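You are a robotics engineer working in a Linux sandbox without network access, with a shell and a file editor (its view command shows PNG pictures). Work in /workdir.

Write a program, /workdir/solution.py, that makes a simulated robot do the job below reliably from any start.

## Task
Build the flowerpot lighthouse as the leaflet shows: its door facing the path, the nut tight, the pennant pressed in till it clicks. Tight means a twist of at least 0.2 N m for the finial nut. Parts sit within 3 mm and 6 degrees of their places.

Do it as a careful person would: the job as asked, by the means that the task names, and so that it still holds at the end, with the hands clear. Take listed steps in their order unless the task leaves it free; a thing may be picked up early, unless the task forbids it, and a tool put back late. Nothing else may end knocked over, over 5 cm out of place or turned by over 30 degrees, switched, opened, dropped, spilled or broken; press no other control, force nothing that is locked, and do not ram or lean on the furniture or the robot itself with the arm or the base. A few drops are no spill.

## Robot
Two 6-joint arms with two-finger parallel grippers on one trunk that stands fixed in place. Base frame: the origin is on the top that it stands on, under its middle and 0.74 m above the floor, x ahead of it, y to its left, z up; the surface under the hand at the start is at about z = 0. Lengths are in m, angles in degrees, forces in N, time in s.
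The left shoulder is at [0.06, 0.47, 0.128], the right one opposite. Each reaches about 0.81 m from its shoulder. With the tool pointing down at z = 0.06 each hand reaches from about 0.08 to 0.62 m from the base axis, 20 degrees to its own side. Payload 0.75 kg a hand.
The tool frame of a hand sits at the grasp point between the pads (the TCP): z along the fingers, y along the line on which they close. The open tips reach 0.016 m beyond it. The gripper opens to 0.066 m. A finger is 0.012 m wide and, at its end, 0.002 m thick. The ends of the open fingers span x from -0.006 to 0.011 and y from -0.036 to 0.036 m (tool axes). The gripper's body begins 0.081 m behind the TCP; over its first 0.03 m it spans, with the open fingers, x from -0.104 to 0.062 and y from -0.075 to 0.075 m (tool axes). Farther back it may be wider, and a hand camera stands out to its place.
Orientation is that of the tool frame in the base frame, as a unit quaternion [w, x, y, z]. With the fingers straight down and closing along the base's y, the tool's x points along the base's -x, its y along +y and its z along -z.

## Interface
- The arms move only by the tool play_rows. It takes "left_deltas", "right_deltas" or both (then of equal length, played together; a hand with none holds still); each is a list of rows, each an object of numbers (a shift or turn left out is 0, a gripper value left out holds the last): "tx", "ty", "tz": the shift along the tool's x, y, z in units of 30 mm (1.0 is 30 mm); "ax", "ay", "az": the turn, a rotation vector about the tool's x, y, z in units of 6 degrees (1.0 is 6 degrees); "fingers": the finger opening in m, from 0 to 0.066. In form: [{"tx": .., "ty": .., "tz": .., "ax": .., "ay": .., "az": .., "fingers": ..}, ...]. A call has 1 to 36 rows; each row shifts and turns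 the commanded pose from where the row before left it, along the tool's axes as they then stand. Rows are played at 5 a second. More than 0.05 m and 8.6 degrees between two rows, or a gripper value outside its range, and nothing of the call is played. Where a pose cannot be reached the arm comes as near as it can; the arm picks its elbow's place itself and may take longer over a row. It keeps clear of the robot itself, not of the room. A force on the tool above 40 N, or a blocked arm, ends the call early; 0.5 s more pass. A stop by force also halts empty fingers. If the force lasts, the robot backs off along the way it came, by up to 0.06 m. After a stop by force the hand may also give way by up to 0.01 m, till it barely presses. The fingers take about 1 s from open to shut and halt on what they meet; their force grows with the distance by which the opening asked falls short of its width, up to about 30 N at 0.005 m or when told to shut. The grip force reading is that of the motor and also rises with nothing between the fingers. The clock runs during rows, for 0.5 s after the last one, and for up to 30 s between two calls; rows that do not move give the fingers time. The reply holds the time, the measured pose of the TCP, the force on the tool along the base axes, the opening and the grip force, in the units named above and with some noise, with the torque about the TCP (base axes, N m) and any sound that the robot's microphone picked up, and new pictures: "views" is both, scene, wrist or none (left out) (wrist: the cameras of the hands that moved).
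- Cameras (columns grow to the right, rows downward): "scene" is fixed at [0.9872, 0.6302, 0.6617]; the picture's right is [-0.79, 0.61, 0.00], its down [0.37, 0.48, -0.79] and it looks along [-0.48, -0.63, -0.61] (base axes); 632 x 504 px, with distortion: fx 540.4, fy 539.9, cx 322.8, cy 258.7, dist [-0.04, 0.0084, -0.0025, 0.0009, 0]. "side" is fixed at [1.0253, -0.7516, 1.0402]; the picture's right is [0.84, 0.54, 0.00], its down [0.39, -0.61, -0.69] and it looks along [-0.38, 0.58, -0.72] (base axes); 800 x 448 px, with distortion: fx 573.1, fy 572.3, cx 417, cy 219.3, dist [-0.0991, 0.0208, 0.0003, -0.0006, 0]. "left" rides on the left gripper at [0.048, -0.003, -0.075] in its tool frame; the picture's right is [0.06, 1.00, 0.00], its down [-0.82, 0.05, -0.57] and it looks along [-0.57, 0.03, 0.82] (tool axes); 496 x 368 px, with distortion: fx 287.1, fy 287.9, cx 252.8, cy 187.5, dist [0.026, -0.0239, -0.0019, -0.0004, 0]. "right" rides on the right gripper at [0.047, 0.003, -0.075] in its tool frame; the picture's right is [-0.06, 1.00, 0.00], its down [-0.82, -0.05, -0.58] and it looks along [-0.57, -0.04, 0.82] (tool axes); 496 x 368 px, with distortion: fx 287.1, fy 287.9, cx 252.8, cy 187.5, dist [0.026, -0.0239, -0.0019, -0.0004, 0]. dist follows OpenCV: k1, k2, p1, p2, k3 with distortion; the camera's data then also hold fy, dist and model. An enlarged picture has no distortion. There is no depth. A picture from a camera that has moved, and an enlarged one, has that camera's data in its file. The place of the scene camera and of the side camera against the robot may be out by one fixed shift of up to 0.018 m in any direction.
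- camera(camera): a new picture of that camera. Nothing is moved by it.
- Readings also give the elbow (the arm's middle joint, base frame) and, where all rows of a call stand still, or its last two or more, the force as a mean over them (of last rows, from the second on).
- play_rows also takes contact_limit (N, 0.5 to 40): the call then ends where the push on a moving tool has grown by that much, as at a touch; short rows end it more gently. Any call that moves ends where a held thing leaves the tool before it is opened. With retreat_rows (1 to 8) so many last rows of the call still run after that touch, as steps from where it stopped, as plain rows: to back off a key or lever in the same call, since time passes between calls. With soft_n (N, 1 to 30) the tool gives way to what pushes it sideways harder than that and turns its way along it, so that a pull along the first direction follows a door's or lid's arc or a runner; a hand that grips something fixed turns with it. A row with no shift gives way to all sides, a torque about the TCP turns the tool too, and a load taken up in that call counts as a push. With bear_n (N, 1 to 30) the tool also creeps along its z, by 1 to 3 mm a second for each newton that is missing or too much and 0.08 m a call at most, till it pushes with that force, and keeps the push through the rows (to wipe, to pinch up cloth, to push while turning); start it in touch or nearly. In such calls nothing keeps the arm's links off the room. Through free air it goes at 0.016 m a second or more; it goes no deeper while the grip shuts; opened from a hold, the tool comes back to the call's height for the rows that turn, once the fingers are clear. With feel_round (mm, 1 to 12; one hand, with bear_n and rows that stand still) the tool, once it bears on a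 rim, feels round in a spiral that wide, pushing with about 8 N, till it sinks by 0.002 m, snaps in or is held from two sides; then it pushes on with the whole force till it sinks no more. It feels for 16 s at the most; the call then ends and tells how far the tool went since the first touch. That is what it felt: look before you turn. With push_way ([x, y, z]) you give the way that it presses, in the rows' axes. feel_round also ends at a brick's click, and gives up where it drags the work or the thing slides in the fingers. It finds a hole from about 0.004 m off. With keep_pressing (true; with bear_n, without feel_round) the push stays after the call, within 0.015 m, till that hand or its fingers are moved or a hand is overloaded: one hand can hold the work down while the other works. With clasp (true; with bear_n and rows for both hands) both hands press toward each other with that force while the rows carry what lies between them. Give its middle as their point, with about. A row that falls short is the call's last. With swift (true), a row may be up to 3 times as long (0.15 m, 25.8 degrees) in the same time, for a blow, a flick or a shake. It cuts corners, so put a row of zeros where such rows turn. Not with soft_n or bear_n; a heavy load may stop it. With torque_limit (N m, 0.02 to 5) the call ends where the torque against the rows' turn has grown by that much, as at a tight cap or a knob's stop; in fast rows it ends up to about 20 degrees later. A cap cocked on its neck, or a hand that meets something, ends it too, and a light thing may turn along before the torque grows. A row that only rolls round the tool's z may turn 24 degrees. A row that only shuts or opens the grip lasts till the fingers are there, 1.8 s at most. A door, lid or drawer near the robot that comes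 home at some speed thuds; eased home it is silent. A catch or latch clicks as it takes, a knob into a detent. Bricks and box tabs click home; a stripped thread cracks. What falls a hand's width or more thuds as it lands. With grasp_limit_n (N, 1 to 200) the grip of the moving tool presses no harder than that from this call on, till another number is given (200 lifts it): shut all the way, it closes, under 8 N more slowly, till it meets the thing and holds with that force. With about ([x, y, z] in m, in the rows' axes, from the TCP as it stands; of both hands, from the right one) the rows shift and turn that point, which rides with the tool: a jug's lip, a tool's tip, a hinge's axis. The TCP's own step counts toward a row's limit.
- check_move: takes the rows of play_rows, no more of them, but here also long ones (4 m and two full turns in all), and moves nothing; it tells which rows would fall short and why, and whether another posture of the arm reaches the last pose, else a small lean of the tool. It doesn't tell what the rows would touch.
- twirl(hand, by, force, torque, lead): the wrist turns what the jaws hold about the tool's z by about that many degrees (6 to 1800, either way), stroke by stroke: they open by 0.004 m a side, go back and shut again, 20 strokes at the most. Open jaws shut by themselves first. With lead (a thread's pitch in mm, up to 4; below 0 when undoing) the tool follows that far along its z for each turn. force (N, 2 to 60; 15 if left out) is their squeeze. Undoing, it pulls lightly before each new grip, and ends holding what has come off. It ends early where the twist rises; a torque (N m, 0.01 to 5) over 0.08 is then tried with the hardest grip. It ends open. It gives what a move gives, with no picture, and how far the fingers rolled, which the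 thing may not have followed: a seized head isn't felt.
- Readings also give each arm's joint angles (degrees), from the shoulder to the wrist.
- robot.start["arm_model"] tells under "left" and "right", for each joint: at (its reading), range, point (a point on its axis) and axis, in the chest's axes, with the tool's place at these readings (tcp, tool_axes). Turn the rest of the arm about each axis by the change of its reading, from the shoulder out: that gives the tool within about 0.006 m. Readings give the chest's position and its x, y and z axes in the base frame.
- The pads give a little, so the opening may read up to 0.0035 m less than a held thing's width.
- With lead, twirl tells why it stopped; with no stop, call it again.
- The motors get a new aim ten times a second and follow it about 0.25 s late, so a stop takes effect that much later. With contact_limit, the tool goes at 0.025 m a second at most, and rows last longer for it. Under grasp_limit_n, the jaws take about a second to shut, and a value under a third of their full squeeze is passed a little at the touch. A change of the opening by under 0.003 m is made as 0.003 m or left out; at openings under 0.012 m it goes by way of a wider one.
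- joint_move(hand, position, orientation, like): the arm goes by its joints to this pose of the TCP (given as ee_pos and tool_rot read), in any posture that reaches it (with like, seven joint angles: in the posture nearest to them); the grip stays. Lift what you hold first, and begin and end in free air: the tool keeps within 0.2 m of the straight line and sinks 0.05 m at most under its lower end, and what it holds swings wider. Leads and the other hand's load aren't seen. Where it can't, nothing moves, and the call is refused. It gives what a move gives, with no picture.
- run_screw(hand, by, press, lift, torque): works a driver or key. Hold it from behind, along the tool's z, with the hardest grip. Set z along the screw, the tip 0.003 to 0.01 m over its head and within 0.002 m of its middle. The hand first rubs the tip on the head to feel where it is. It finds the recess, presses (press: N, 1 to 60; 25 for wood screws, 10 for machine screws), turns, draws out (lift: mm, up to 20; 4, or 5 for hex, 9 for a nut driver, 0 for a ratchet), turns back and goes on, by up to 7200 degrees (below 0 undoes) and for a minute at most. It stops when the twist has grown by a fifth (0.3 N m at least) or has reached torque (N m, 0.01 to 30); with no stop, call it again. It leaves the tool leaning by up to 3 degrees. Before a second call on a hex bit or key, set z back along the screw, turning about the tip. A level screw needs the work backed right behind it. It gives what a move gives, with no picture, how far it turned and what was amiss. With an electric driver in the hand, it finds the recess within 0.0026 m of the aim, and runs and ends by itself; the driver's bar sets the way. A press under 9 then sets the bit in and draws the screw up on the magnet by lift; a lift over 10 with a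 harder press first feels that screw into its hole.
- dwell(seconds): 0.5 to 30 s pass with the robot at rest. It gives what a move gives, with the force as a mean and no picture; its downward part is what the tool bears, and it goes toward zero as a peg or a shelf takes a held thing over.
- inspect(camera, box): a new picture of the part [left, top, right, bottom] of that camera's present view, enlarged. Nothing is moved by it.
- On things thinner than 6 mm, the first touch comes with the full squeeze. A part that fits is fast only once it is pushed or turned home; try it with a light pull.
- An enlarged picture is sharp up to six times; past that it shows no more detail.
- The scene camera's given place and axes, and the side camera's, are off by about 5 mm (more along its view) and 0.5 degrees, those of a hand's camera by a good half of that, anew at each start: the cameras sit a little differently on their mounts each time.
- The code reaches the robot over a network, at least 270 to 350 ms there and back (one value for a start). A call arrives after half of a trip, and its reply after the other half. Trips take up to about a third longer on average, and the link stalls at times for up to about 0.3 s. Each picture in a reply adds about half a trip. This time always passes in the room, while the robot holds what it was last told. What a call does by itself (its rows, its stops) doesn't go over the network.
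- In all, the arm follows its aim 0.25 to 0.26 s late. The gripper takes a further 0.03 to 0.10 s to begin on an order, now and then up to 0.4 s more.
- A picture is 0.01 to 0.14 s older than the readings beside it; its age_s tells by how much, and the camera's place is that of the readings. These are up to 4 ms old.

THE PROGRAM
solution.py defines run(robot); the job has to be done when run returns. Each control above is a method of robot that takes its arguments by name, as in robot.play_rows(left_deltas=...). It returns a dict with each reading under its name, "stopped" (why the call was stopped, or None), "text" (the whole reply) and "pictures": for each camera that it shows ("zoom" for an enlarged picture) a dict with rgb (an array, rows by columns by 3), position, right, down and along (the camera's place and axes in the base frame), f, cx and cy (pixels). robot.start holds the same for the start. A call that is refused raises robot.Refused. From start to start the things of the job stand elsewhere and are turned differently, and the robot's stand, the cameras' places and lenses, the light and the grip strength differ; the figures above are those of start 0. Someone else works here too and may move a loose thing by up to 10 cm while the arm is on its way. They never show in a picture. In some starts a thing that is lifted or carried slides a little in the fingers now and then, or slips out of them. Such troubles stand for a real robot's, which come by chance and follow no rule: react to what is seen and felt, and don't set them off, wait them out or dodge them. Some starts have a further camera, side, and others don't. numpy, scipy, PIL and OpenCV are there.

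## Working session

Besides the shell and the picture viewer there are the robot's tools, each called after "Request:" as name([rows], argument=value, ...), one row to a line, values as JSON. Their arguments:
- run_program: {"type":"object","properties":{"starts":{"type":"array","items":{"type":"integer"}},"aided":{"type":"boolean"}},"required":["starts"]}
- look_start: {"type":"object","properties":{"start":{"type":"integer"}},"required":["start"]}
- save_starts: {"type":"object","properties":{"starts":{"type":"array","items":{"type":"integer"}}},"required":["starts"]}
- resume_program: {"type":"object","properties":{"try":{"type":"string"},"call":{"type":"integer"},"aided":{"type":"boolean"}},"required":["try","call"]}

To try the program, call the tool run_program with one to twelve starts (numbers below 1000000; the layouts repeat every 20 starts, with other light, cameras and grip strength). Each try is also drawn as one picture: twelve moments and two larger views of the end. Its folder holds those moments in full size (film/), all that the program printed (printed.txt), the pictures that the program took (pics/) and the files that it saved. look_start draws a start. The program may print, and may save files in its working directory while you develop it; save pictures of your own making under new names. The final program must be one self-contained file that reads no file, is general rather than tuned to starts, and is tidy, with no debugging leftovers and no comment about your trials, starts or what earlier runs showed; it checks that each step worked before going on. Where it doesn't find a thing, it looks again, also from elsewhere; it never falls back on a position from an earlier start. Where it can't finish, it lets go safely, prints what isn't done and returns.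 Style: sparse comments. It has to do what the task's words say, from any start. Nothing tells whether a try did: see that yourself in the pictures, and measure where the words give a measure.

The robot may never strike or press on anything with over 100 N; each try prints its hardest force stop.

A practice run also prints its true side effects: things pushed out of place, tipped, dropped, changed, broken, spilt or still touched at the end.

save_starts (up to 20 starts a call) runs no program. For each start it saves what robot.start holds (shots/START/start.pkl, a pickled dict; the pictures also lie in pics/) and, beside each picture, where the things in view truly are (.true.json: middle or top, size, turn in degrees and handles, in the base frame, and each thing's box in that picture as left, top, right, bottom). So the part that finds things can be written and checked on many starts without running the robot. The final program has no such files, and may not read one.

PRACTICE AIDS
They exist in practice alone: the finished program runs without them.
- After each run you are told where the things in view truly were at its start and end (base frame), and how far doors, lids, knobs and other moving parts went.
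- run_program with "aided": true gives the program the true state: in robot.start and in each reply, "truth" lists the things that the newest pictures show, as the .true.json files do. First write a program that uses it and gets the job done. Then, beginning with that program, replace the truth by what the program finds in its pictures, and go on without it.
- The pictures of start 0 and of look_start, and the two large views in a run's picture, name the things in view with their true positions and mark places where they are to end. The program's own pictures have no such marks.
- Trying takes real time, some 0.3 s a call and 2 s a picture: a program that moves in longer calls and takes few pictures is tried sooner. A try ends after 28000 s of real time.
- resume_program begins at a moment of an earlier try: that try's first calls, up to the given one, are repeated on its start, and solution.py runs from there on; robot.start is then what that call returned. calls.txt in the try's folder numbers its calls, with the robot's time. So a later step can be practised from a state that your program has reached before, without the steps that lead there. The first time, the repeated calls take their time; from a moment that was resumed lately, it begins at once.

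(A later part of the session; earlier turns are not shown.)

Request:
run_program(starts=[0,1,2,3,4,5,6,7,8,9], aided=true)

```text
start 0: the program ran to its end; ended at 88 s after 59 calls; force stops 0; side effects: none; picture: runs/029_start0/film.png
truly, at the start (base frame, m): lighthouse base middle [0.569, -0.017, 0.116], turned -70.0 degrees; large tower pot middle [0.428, -0.25, 0.04], turned 90.0 degrees; medium tower pot middle [0.531, -0.262, 0.036], turned 8.0 degrees; small tower pot middle [0.548, -0.362, 0.032], turned -71.0 degrees; wooden spacer middle [0.616, -0.378, 0.028], turned 159.0 degrees; wooden spacer middle [0.632, -0.295, 0.028], turned 141.0 degrees; gallery saucer middle [0.371, 0.213, 0.016], turned 2.0 degrees; lamp bead middle [0.32, 0.311, 0.011], turned -57.0 degrees; lantern tube middle [0.51, 0.137, 0.021], turned 67.0 degrees; lantern roof middle [0.441, 0.399, 0.015], turned 105.0 degrees; toy hut middle [0.624, 0.353, 0.029], turned 61.0 degrees; toy tree middle [0.559, 0.32, 0.04], turned 108.0 degrees; finial nut middle [0.655, 0.174, 0.017], turned -60.0 degrees; blue pennant middle [0.529, 0.393, 0.013], turned 47.0 degrees; leaflet middle [0.2, -0.083, 0.133], turned 98.0 degrees; ware board middle [0.503, -0.305, 0.005], turned 90.0 degrees
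truly, at the end (base frame, m): lighthouse base middle [0.569, -0.017, 0.116], turned -70.0 degrees; large tower pot middle [0.428, -0.25, 0.04], turned 90.0 degrees; medium tower pot middle [0.531, -0.262, 0.036], turned 8.0 degrees; small tower pot middle [0.548, -0.362, 0.032], turned -71.0 degrees; wooden spacer middle [0.616, -0.378, 0.028], turned 159.0 degrees; wooden spacer middle [0.632, -0.295, 0.028], turned 141.0 degrees; gallery saucer middle [0.371, 0.213, 0.016], turned 2.0 degrees; lamp bead middle [0.32, 0.311, 0.011], turned -57.0 degrees; lantern tube middle [0.51, 0.137, 0.021], turned 67.0 degrees; lantern roof middle [0.441, 0.399, 0.015], turned 105.0 degrees; toy hut middle [0.624, 0.353, 0.029], turned 61.0 degrees; toy tree middle [0.559, 0.32, 0.04], turned 108.0 degrees; finial nut middle [0.655, 0.174, 0.017], turned -60.0 degrees; blue pennant middle [0.529, 0.393, 0.013], turned 47.0 degrees; tea towel middle [0.317, 0.554, 0.018], its own corners [[0.324, 0.54, 0.001], [0.37, 0.646, 0.005], [0.362, 0.639, 0.014], [0.209, 0.478, 0.001]], 30% lying open; ware board middle [0.503, -0.305, 0.005], turned 90.0 degrees
{'scene': 9, 'side': 10}
cpu 0.836503067

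start 1: the program ran to its end; ended at 91 s after 60 calls; force stops 0; side effects: none; picture: runs/029_start1/film.png
truly, at the start (base frame, m): lighthouse base middle [0.525, -0.007, 0.116], turned -57.0 degrees; large tower pot middle [0.435, -0.274, 0.04], turned 127.0 degrees; medium tower pot middle [0.458, -0.401, 0.036], turned -43.0 degrees; small tower pot middle [0.627, -0.3, 0.032], turned -77.0 degrees; wooden spacer middle [0.56, -0.397, 0.028], turned 104.0 degrees; wooden spacer middle [0.553, -0.243, 0.028], turned 75.0 degrees; gallery saucer middle [0.404, 0.279, 0.016], turned -108.0 degrees; lamp bead middle [0.344, 0.389, 0.011], turned 81.0 degrees; lantern tube middle [0.528, 0.194, 0.025], turned -41.0 degrees; lantern roof middle [0.485, 0.266, 0.019], turned -65.0 degrees; toy hut middle [0.614, 0.199, 0.029], turned -87.0 degrees; toy tree middle [0.543, 0.384, 0.04], turned 112.0 degrees; finial nut middle [0.463, 0.379, 0.022], turned 162.0 degrees; blue pennant middle [0.621, 0.33, 0.013], turned 160.0 degrees; leaflet middle [0.187, -0.047, 0.133], turned 94.0 degrees; ware board middle [0.5, 0.27, 0.012], turned 90.0 degrees
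truly, at the end (base frame, m): lighthouse base middle [0.525, -0.007, 0.116], turned -57.0 degrees; large tower pot middle [0.435, -0.274, 0.04], turned 127.0 degrees; medium tower pot middle [0.458, -0.401, 0.036], turned -43.0 degrees; small tower pot middle [0.627, -0.3, 0.032], turned -77.0 degrees; wooden spacer middle [0.56, -0.397, 0.028], turned 104.0 degrees; wooden spacer middle [0.553, -0.243, 0.028], turned 75.0 degrees; gallery saucer middle [0.404, 0.279, 0.016], turned -108.0 degrees; lamp bead middle [0.344, 0.389, 0.011], turned 81.0 degrees; lantern tube middle [0.528, 0.194, 0.025], turned -41.0 degrees; lantern roof middle [0.485, 0.266, 0.019], turned -65.0 degrees; toy hut middle [0.614, 0.199, 0.029], turned -87.0 degrees; toy tree middle [0.543, 0.384, 0.04], turned 112.0 degrees; finial nut middle [0.463, 0.379, 0.022], turned 162.0 degrees; blue pennant middle [0.621, 0.33, 0.013], turned 160.0 degrees; tea towel middle [0.317, 0.554, 0.018], its own corners [[0.324, 0.54, 0.001], [0.37, 0.646, 0.005], [0.362, 0.639, 0.014], [0.209, 0.478, 0.001]], 30% lying open; ware board middle [0.501, -0.297, 0.005], turned 91.0 degrees
{'scene': 10, 'side': 10}
cpu 0.84332015

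start 2: the program ran to its end; ended at 88 s after 60 calls; force stops 0; side effects: none; picture: runs/029_start2/film.png
truly, at the start (base frame, m): lighthouse base middle [0.547, 0.014, 0.116], turned 5.0 degrees; large tower pot middle [0.496, -0.204, 0.04], turned 82.0 degrees; medium tower pot middle [0.477, -0.336, 0.036], turned 105.0 degrees; small tower pot middle [0.58, -0.367, 0.032], turned 25.0 degrees; wooden spacer middle [0.725, -0.323, 0.009], turned -95.0 degrees; wooden spacer middle [0.574, -0.284, 0.028], turned 175.0 degrees; gallery saucer middle [0.402, 0.394, 0.014], turned 115.0 degrees; lamp bead middle [0.431, 0.285, 0.02], turned -76.0 degrees; lantern tube middle [0.494, 0.132, 0.021], turned -70.0 degrees; lantern roof middle [0.503, 0.297, 0.019], turned 96.0 degrees; toy hut middle [0.662, 0.16, 0.029], turned 125.0 degrees; toy tree middle [0.582, 0.392, 0.04], turned -158.0 degrees; finial nut middle [0.555, 0.166, 0.022], turned 148.0 degrees; blue pennant middle [0.605, 0.241, 0.013], turned -4.0 degrees; leaflet middle [0.258, 0.001, 0.133], turned 91.0 degrees; ware board middle [0.563, -0.269, 0.005], turned 82.0 degrees
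truly, at the end (base frame, m): lighthouse base middle [0.547, 0.014, 0.116], turned 5.0 degrees; large tower pot middle [0.496, -0.204, 0.04], turned 82.0 degrees; medium tower pot middle [0.477, -0.336, 0.036], turned 105.0 degrees; small tower pot middle [0.58, -0.367, 0.032], turned 25.0 degrees; wooden spacer middle [0.725, -0.323, 0.009], turned -95.0 degrees; wooden spacer middle [0.574, -0.284, 0.028], turned 175.0 degrees; gallery saucer middle [0.402, 0.394, 0.014], turned 115.0 degrees; lamp bead middle [0.431, 0.285, 0.02], turned -76.0 degrees; lantern tube middle [0.494, 0.132, 0.021], turned -70.0 degrees; lantern roof middle [0.503, 0.297, 0.019], turned 96.0 degrees; toy hut middle [0.662, 0.16, 0.029], turned 125.0 degrees; toy tree middle [0.582, 0.392, 0.04], turned -158.0 degrees; finial nut middle [0.555, 0.166, 0.022], turned 148.0 degrees; blue pennant middle [0.605, 0.241, 0.013], turned -4.0 degrees; tea towel middle [0.367, 0.554, 0.018], its own corners [[0.374, 0.54, 0.001], [0.42, 0.646, 0.005], [0.412, 0.639, 0.014], [0.259, 0.478, 0.001]], 30% lying open; ware board middle [0.544, 0.272, 0.012], turned 93.0 degrees
{'scene': 10, 'side': 10}
cpu 0.9284386409999998

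start 3: the program ran to its end; ended at 90 s after 61 calls; force stops 0; side effects: none; picture: runs/029_start3/film.png
truly, at the start (base frame, m): lighthouse base middle [0.543, -0.099, 0.116], turned -62.0 degrees; large tower pot middle [0.425, -0.315, 0.04], turned 90.0 degrees; medium tower pot middle [0.538, -0.282, 0.036], turned -1.0 degrees; small tower pot middle [0.543, -0.497, 0.031], turned 104.0 degrees; wooden spacer middle [0.618, -0.513, 0.009], turned 2.0 degrees; wooden spacer middle [0.6, -0.31, 0.028], turned -152.0 degrees; gallery saucer middle [0.341, 0.191, 0.012], turned -76.0 degrees; lamp bead middle [0.401, 0.096, 0.02], turned 67.0 degrees; lantern tube middle [0.606, 0.301, 0.022], turned -2.0 degrees; lantern roof middle [0.425, 0.179, 0.019], turned -55.0 degrees; toy hut middle [0.675, 0.109, 0.016], turned -173.0 degrees; toy tree middle [0.46, 0.072, 0.04], turned 166.0 degrees; finial nut middle [0.629, 0.205, 0.022], turned -160.0 degrees; blue pennant middle [0.537, 0.307, 0.005], turned 43.0 degrees; leaflet middle [0.186, -0.093, 0.133], turned 96.0 degrees; leaflet middle [0.121, 0.83, 0.133], turned 90.0 degrees
truly, at the end (base frame, m): lighthouse base middle [0.543, -0.099, 0.116], turned -62.0 degrees; large tower pot middle [0.425, -0.315, 0.04], turned 90.0 degrees; medium tower pot middle [0.538, -0.282, 0.036], turned -1.0 degrees; small tower pot middle [0.543, -0.497, 0.031], turned 104.0 degrees; wooden spacer middle [0.618, -0.513, 0.009], turned 2.0 degrees; wooden spacer middle [0.6, -0.31, 0.028], turned -152.0 degrees; gallery saucer middle [0.341, 0.191, 0.012], turned -76.0 degrees; lamp bead middle [0.401, 0.096, 0.02], turned 67.0 degrees; lantern tube middle [0.606, 0.301, 0.022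], turned -2.0 degrees; lantern roof middle [0.425, 0.179, 0.019], turned -55.0 degrees; toy hut middle [0.675, 0.109, 0.016], turned -173.0 degrees; toy tree middle [0.46, 0.072, 0.04], turned 166.0 degrees; finial nut middle [0.629, 0.205, 0.022], turned -160.0 degrees; blue pennant middle [0.537, 0.307, 0.005], turned 43.0 degrees; tea towel middle [0.317, 0.454, 0.018], its own corners [[0.324, 0.44, 0.001], [0.37, 0.546, 0.005], [0.362, 0.539, 0.014], [0.209, 0.378, 0.001]], 30% lying open; ware board middle [0.5, -0.37, 0.005], turned 90.0 degrees
{'scene': 10, 'side': 11}
cpu 0.885084253

start 4: the program ran to its end; ended at 92 s after 59 calls; force stops 0; side effects: none; picture: runs/029_start4/film.png
truly, at the start (base frame, m): lighthouse base middle [0.553, -0.099, 0.116], turned 168.0 degrees; large tower pot middle [0.423, -0.32, 0.04], turned 87.0 degrees; medium tower pot middle [0.533, -0.288, 0.036], turned -165.0 degrees; small tower pot middle [0.633, -0.472, 0.032], turned 118.0 degrees; wooden spacer middle [0.609, -0.322, 0.028], turned -162.0 degrees; wooden spacer middle [0.517, -0.446, 0.028], turned -162.0 degrees; gallery saucer middle [0.362, 0.178, 0.016], turned 158.0 degrees; lamp bead middle [0.345, 0.282, 0.011], turned 87.0 degrees; lantern tube middle [0.604, 0.034, 0.021], turned -116.0 degrees; lantern roof middle [0.54, 0.164, 0.019], turned -160.0 degrees; toy hut middle [0.603, 0.303, 0.025], turned -134.0 degrees; toy tree middle [0.608, 0.128, 0.04], turned -25.0 degrees; finial nut middle [0.472, 0.288, 0.022], turned -12.0 degrees; blue pennant middle [0.474, 0.203, 0.013], turned 85.0 degrees; leaflet middle [0.188, -0.051, 0.133], turned 88.0 degrees; ware board middle [0.496, 0.176, 0.012], turned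 85.0 degrees
truly, at the end (base frame, m): lighthouse base middle [0.553, -0.099, 0.116], turned 168.0 degrees; large tower pot middle [0.423, -0.32, 0.04], turned 87.0 degrees; medium tower pot middle [0.533, -0.288, 0.036], turned -165.0 degrees; small tower pot middle [0.633, -0.472, 0.032], turned 118.0 degrees; wooden spacer middle [0.609, -0.322, 0.028], turned -162.0 degrees; wooden spacer middle [0.517, -0.446, 0.028], turned -162.0 degrees; gallery saucer middle [0.362, 0.178, 0.016], turned 158.0 degrees; lamp bead middle [0.345, 0.282, 0.011], turned 87.0 degrees; lantern tube middle [0.604, 0.034, 0.021], turned -116.0 degrees; lantern roof middle [0.54, 0.164, 0.019], turned -160.0 degrees; toy hut middle [0.603, 0.303, 0.025], turned -134.0 degrees; toy tree middle [0.608, 0.128, 0.04], turned -25.0 degrees; finial nut middle [0.472, 0.288, 0.022], turned -12.0 degrees; blue pennant middle [0.474, 0.203, 0.013], turned 85.0 degrees; tea towel middle [0.317, 0.454, 0.018], its own corners [[0.324, 0.44, 0.001], [0.37, 0.546, 0.005], [0.362, 0.539, 0.014], [0.209, 0.378, 0.001]], 30% lying open; ware board middle [0.498, -0.389, 0.005], turned 92.0 degrees
{'scene': 9, 'side': 10}
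cpu 0.852743965

start 5: the program ran to its end; ended at 92 s after 61 calls; force stops 0; side effects: none; picture: runs/029_start5/film.png
truly, at the start (base frame, m): lighthouse base middle [0.51, 0.0, 0.116], turned 90.0 degrees; large tower pot middle [0.459, -0.175, 0.04], turned 113.0 degrees; medium tower pot middle [0.473, -0.376, 0.036], turned -50.0 degrees; small tower pot middle [0.644, -0.289, 0.031], turned -107.0 degrees; wooden spacer middle [0.619, -0.391, 0.028], turned 176.0 degrees; wooden spacer middle [0.558, -0.38, 0.028], turned 9.0 degrees; gallery saucer middle [0.372, 0.292, 0.016], turned -106.0 degrees; lamp bead middle [0.365, 0.379, 0.02], turned 104.0 degrees; lantern tube middle [0.541, 0.206, 0.025], turned 30.0 degrees; lantern roof middle [0.653, 0.27, 0.014], turned 55.0 degrees; toy hut middle [0.607, 0.36, 0.029], turned 37.0 degrees; toy tree middle [0.518, 0.326, 0.04], turned -48.0 degrees; finial nut middle [0.435, 0.419, 0.012], turned 173.0 degrees; blue pennant middle [0.453, 0.142, 0.01], turned 6.0 degrees; ware board middle [0.5, 0.27, 0.012], turned 90.0 degrees; leaflet middle [0.215, -0.042, 0.133], turned 85.0 degrees
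truly, at the end (base frame, m): lighthouse base middle [0.51, 0.0, 0.116], turned 90.0 degrees; large tower pot middle [0.459, -0.175, 0.04], turned 113.0 degrees; medium tower pot middle [0.473, -0.376, 0.036], turned -50.0 degrees; small tower pot middle [0.644, -0.289, 0.031], turned -107.0 degrees; wooden spacer middle [0.619, -0.391, 0.028], turned 176.0 degrees; wooden spacer middle [0.558, -0.38, 0.028], turned 9.0 degrees; gallery saucer middle [0.372, 0.292, 0.016], turned -106.0 degrees; lamp bead middle [0.365, 0.379, 0.02], turned 104.0 degrees; lantern tube middle [0.541, 0.206, 0.025], turned 30.0 degrees; lantern roof middle [0.653, 0.27, 0.014], turned 55.0 degrees; toy hut middle [0.607, 0.36, 0.029], turned 37.0 degrees; toy tree middle [0.518, 0.326, 0.04], turned -48.0 degrees; finial nut middle [0.435, 0.419, 0.012], turned 173.0 degrees; blue pennant middle [0.453, 0.142, 0.01], turned 6.0 degrees; tea towel middle [0.317, 0.554, 0.018], its own corners [[0.324, 0.54, 0.001], [0.37, 0.646, 0.005], [0.362, 0.639, 0.014], [0.209, 0.478, 0.001]], 30% lying open; ware board middle [0.496, -0.279, 0.005], turned 85.0 degrees
{'scene': 10, 'side': 11}
cpu 0.8867316430000001

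start 6: the program ran to its end; ended at 85 s after 56 calls; force stops 0; side effects: none; picture: runs/029_start6/film.png
truly, at the start (base frame, m): lighthouse base middle [0.552, -0.008, 0.116], turned 18.0 degrees; large tower pot middle [0.423, -0.211, 0.04], turned 87.0 degrees; medium tower pot middle [0.454, -0.348, 0.036], turned 74.0 degrees; small tower pot middle [0.638, -0.373, 0.03], turned -116.0 degrees; wooden spacer middle [0.578, -0.22, 0.028], turned 61.0 degrees; wooden spacer middle [0.515, -0.185, 0.028], turned -9.0 degrees; gallery saucer middle [0.345, 0.364, 0.012], turned -100.0 degrees; lamp bead middle [0.33, 0.268, 0.011], turned 31.0 degrees; lantern tube middle [0.645, 0.31, 0.025], turned 153.0 degrees; lantern roof middle [0.486, 0.173, 0.015], turned -109.0 degrees; toy hut middle [0.638, 0.227, 0.029], turned 173.0 degrees; toy tree middle [0.431, 0.319, 0.04], turned 164.0 degrees; finial nut middle [0.58, 0.21, 0.022], turned 110.0 degrees; blue pennant middle [0.604, 0.409, 0.013], turned 83.0 degrees; leaflet middle [0.216, -0.002, 0.133], turned 86.0 degrees; ware board middle [0.509, 0.304, 0.012], turned 94.0 degrees
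truly, at the end (base frame, m): lighthouse base middle [0.552, -0.008, 0.116], turned 18.0 degrees; large tower pot middle [0.423, -0.211, 0.04], turned 87.0 degrees; medium tower pot middle [0.454, -0.348, 0.036], turned 74.0 degrees; small tower pot middle [0.638, -0.373, 0.03], turned -116.0 degrees; wooden spacer middle [0.578, -0.22, 0.028], turned 61.0 degrees; wooden spacer middle [0.515, -0.185, 0.028], turned -9.0 degrees; gallery saucer middle [0.345, 0.364, 0.012], turned -100.0 degrees; lamp bead middle [0.33, 0.268, 0.011], turned 31.0 degrees; lantern tube middle [0.645, 0.31, 0.025], turned 153.0 degrees; lantern roof middle [0.486, 0.173, 0.015], turned -109.0 degrees; toy hut middle [0.638, 0.227, 0.029], turned 173.0 degrees; toy tree middle [0.431, 0.319, 0.04], turned 164.0 degrees; finial nut middle [0.58, 0.21, 0.022], turned 110.0 degrees; blue pennant middle [0.604, 0.409, 0.013], turned 83.0 degrees; tea towel middle [0.317, 0.554, 0.018], its own corners [[0.324, 0.54, 0.001], [0.37, 0.646, 0.005], [0.362, 0.639, 0.014], [0.209, 0.478, 0.001]], 30% lying open; ware board middle [0.509, 0.304, 0.012], turned 94.0 degrees
{'scene': 8, 'side': 8}
cpu 0.790143358

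start 7: the program ran to its end; ended at 91 s after 56 calls; force stops 0; side effects: none; picture: runs/029_start7/film.png
truly, at the start (base frame, m): lighthouse base middle [0.477, -0.095, 0.116], turned 91.0 degrees; large tower pot middle [0.463, -0.284, 0.04], turned -180.0 degrees; medium tower pot middle [0.477, -0.437, 0.036], turned 163.0 degrees; small tower pot middle [0.582, -0.271, 0.032], turned 144.0 degrees; wooden spacer middle [0.569, -0.483, 0.028], turned 43.0 degrees; wooden spacer middle [0.55, -0.427, 0.028], turned -82.0 degrees; gallery saucer middle [0.392, 0.118, 0.016], turned -173.0 degrees; lamp bead middle [0.369, 0.275, 0.02], turned -163.0 degrees; lantern tube middle [0.643, 0.157, 0.022], turned 22.0 degrees; lantern roof middle [0.625, 0.039, 0.01], turned 102.0 degrees; toy hut middle [0.652, 0.231, 0.02], turned -170.0 degrees; toy tree middle [0.433, 0.186, 0.021], turned -130.0 degrees; finial nut middle [0.43, 0.329, 0.011], turned 6.0 degrees; blue pennant middle [0.584, 0.244, 0.013], turned -13.0 degrees; leaflet middle [0.212, -0.126, 0.133], turned 94.0 degrees; ware board middle [0.492, 0.18, 0.012], turned 93.0 degrees
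truly, at the end (base frame, m): lighthouse base middle [0.477, -0.095, 0.116], turned 91.0 degrees; large tower pot middle [0.463, -0.284, 0.04], turned -180.0 degrees; medium tower pot middle [0.477, -0.437, 0.036], turned 163.0 degrees; small tower pot middle [0.582, -0.271, 0.032], turned 144.0 degrees; wooden spacer middle [0.569, -0.483, 0.028], turned 43.0 degrees; wooden spacer middle [0.55, -0.427, 0.028], turned -82.0 degrees; gallery saucer middle [0.392, 0.118, 0.016], turned -173.0 degrees; lamp bead middle [0.369, 0.275, 0.02], turned -163.0 degrees; lantern tube middle [0.643, 0.157, 0.022], turned 22.0 degrees; lantern roof middle [0.625, 0.039, 0.01], turned 102.0 degrees; toy hut middle [0.652, 0.231, 0.02], turned -170.0 degrees; toy tree middle [0.433, 0.186, 0.021], turned -130.0 degrees; finial nut middle [0.43, 0.329, 0.011], turned 6.0 degrees; blue pennant middle [0.584, 0.244, 0.013], turned -13.0 degrees; tea towel middle [0.317, 0.454, 0.018], its own corners [[0.324, 0.44, 0.001], [0.37, 0.546, 0.005], [0.362, 0.539, 0.014], [0.209, 0.378, 0.001]], 30% lying open; ware board middle [0.507, -0.374, 0.005], turned 89.0 degrees
{'scene': 8, 'side': 8}
cpu 0.839593952

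start 8: the program ran to its end; ended at 92 s after 59 calls; force stops 0; side effects: none; picture: runs/029_start8/film.png
truly, at the start (base frame, m): lighthouse base middle [0.487, -0.095, 0.116], turned 86.0 degrees; large tower pot middle [0.438, -0.27, 0.04], turned 168.0 degrees; medium tower pot middle [0.464, -0.505, 0.033], turned -166.0 degrees; small tower pot middle [0.584, -0.321, 0.032], turned -126.0 degrees; wooden spacer middle [0.613, -0.395, 0.028], turned -120.0 degrees; wooden spacer middle [0.668, -0.266, 0.009], turned 104.0 degrees; gallery saucer middle [0.361, 0.257, 0.015], turned -75.0 degrees; lamp bead middle [0.385, 0.165, 0.02], turned -143.0 degrees; lantern tube middle [0.566, 0.054, 0.025], turned 124.0 degrees; lantern roof middle [0.616, 0.273, 0.019], turned -75.0 degrees; toy hut middle [0.441, 0.12, 0.029], turned -160.0 degrees; toy tree middle [0.639, 0.038, 0.031], turned -54.0 degrees; finial nut middle [0.615, 0.119, 0.022], turned 143.0 degrees; blue pennant middle [0.452, 0.225, 0.013], turned -110.0 degrees; leaflet middle [0.219, -0.006, 0.133], turned 90.0 degrees; ware board middle [0.503, 0.174, 0.012], turned 88.0 degrees
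truly, at the end (base frame, m): lighthouse base middle [0.487, -0.095, 0.116], turned 86.0 degrees; large tower pot middle [0.438, -0.27, 0.04], turned 168.0 degrees; medium tower pot middle [0.464, -0.505, 0.033], turned -166.0 degrees; small tower pot middle [0.584, -0.321, 0.032], turned -126.0 degrees; wooden spacer middle [0.613, -0.395, 0.028], turned -120.0 degrees; wooden spacer middle [0.668, -0.266, 0.009], turned 104.0 degrees; gallery saucer middle [0.361, 0.257, 0.015], turned -75.0 degrees; lamp bead middle [0.385, 0.165, 0.02], turned -143.0 degrees; lantern tube middle [0.566, 0.054, 0.025], turned 124.0 degrees; lantern roof middle [0.616, 0.273, 0.019], turned -75.0 degrees; toy hut middle [0.441, 0.12, 0.029], turned -160.0 degrees; toy tree middle [0.639, 0.038, 0.031], turned -54.0 degrees; finial nut middle [0.615, 0.119, 0.022], turned 143.0 degrees; blue pennant middle [0.452, 0.225, 0.013], turned -110.0 degrees; tea towel middle [0.317, 0.454, 0.018], its own corners [[0.324, 0.44, 0.001], [0.37, 0.546, 0.005], [0.362, 0.539, 0.014], [0.209, 0.378, 0.001]], 30% lying open; ware board middle [0.51, -0.364, 0.005], turned 94.0 degrees
{'scene': 9, 'side': 10}
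cpu 0.868627566

start 9: the program ran to its end; ended at 87 s after 60 calls; force stops 0; side effects: none; picture: runs/029_start9/film.png
truly, at the start (base frame, m): lighthouse base middle [0.528, -0.109, 0.116], turned 96.0 degrees; large tower pot middle [0.437, -0.315, 0.04], turned 86.0 degrees; medium tower pot middle [0.475, -0.474, 0.036], turned -49.0 degrees; small tower pot middle [0.621, -0.441, 0.032], turned -137.0 degrees; wooden spacer middle [0.477, -0.39, 0.028], turned -28.0 degrees; wooden spacer middle [0.647, -0.279, 0.028], turned 91.0 degrees; gallery saucer middle [0.385, 0.103, 0.016], turned 88.0 degrees; lamp bead middle [0.379, 0.269, 0.02], turned -156.0 degrees; lantern tube middle [0.657, 0.069, 0.021], turned -132.0 degrees; lantern roof middle [0.559, 0.105, 0.019], turned -4.0 degrees; toy hut middle [0.599, 0.228, 0.029], turned -86.0 degrees; toy tree middle [0.514, 0.296, 0.031], turned 159.0 degrees; finial nut middle [0.444, 0.287, 0.022], turned -60.0 degrees; blue pennant middle [0.483, 0.065, 0.013], turned 104.0 degrees; leaflet middle [0.181, -0.089, 0.133], turned 88.0 degrees; ware board middle [0.5, 0.17, 0.012], turned 90.0 degrees
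truly, at the end (base frame, m): lighthouse base middle [0.528, -0.109, 0.116], turned 96.0 degrees; large tower pot middle [0.437, -0.315, 0.04], turned 86.0 degrees; medium tower pot middle [0.475, -0.474, 0.036], turned -49.0 degrees; small tower pot middle [0.621, -0.441, 0.032], turned -137.0 degrees; wooden spacer middle [0.477, -0.39, 0.028], turned -28.0 degrees; wooden spacer middle [0.647, -0.279, 0.028], turned 91.0 degrees; gallery saucer middle [0.385, 0.103, 0.016], turned 88.0 degrees; lamp bead middle [0.379, 0.269, 0.02], turned -156.0 degrees; lantern tube middle [0.657, 0.069, 0.021], turned -132.0 degrees; lantern roof middle [0.559, 0.105, 0.019], turned -4.0 degrees; toy hut middle [0.599, 0.228, 0.029], turned -86.0 degrees; toy tree middle [0.514, 0.296, 0.031], turned 159.0 degrees; finial nut middle [0.444, 0.287, 0.022], turned -60.0 degrees; blue pennant middle [0.483, 0.065, 0.013], turned 104.0 degrees; tea towel middle [0.317, 0.454, 0.018], its own corners [[0.324, 0.44, 0.001], [0.37, 0.546, 0.005], [0.362, 0.539, 0.014], [0.209, 0.378, 0.001]], 30% lying open; ware board middle [0.508, -0.375, 0.005], turned 86.0 degrees
{'scene': 9, 'side': 11}
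cpu 0.871807573
```

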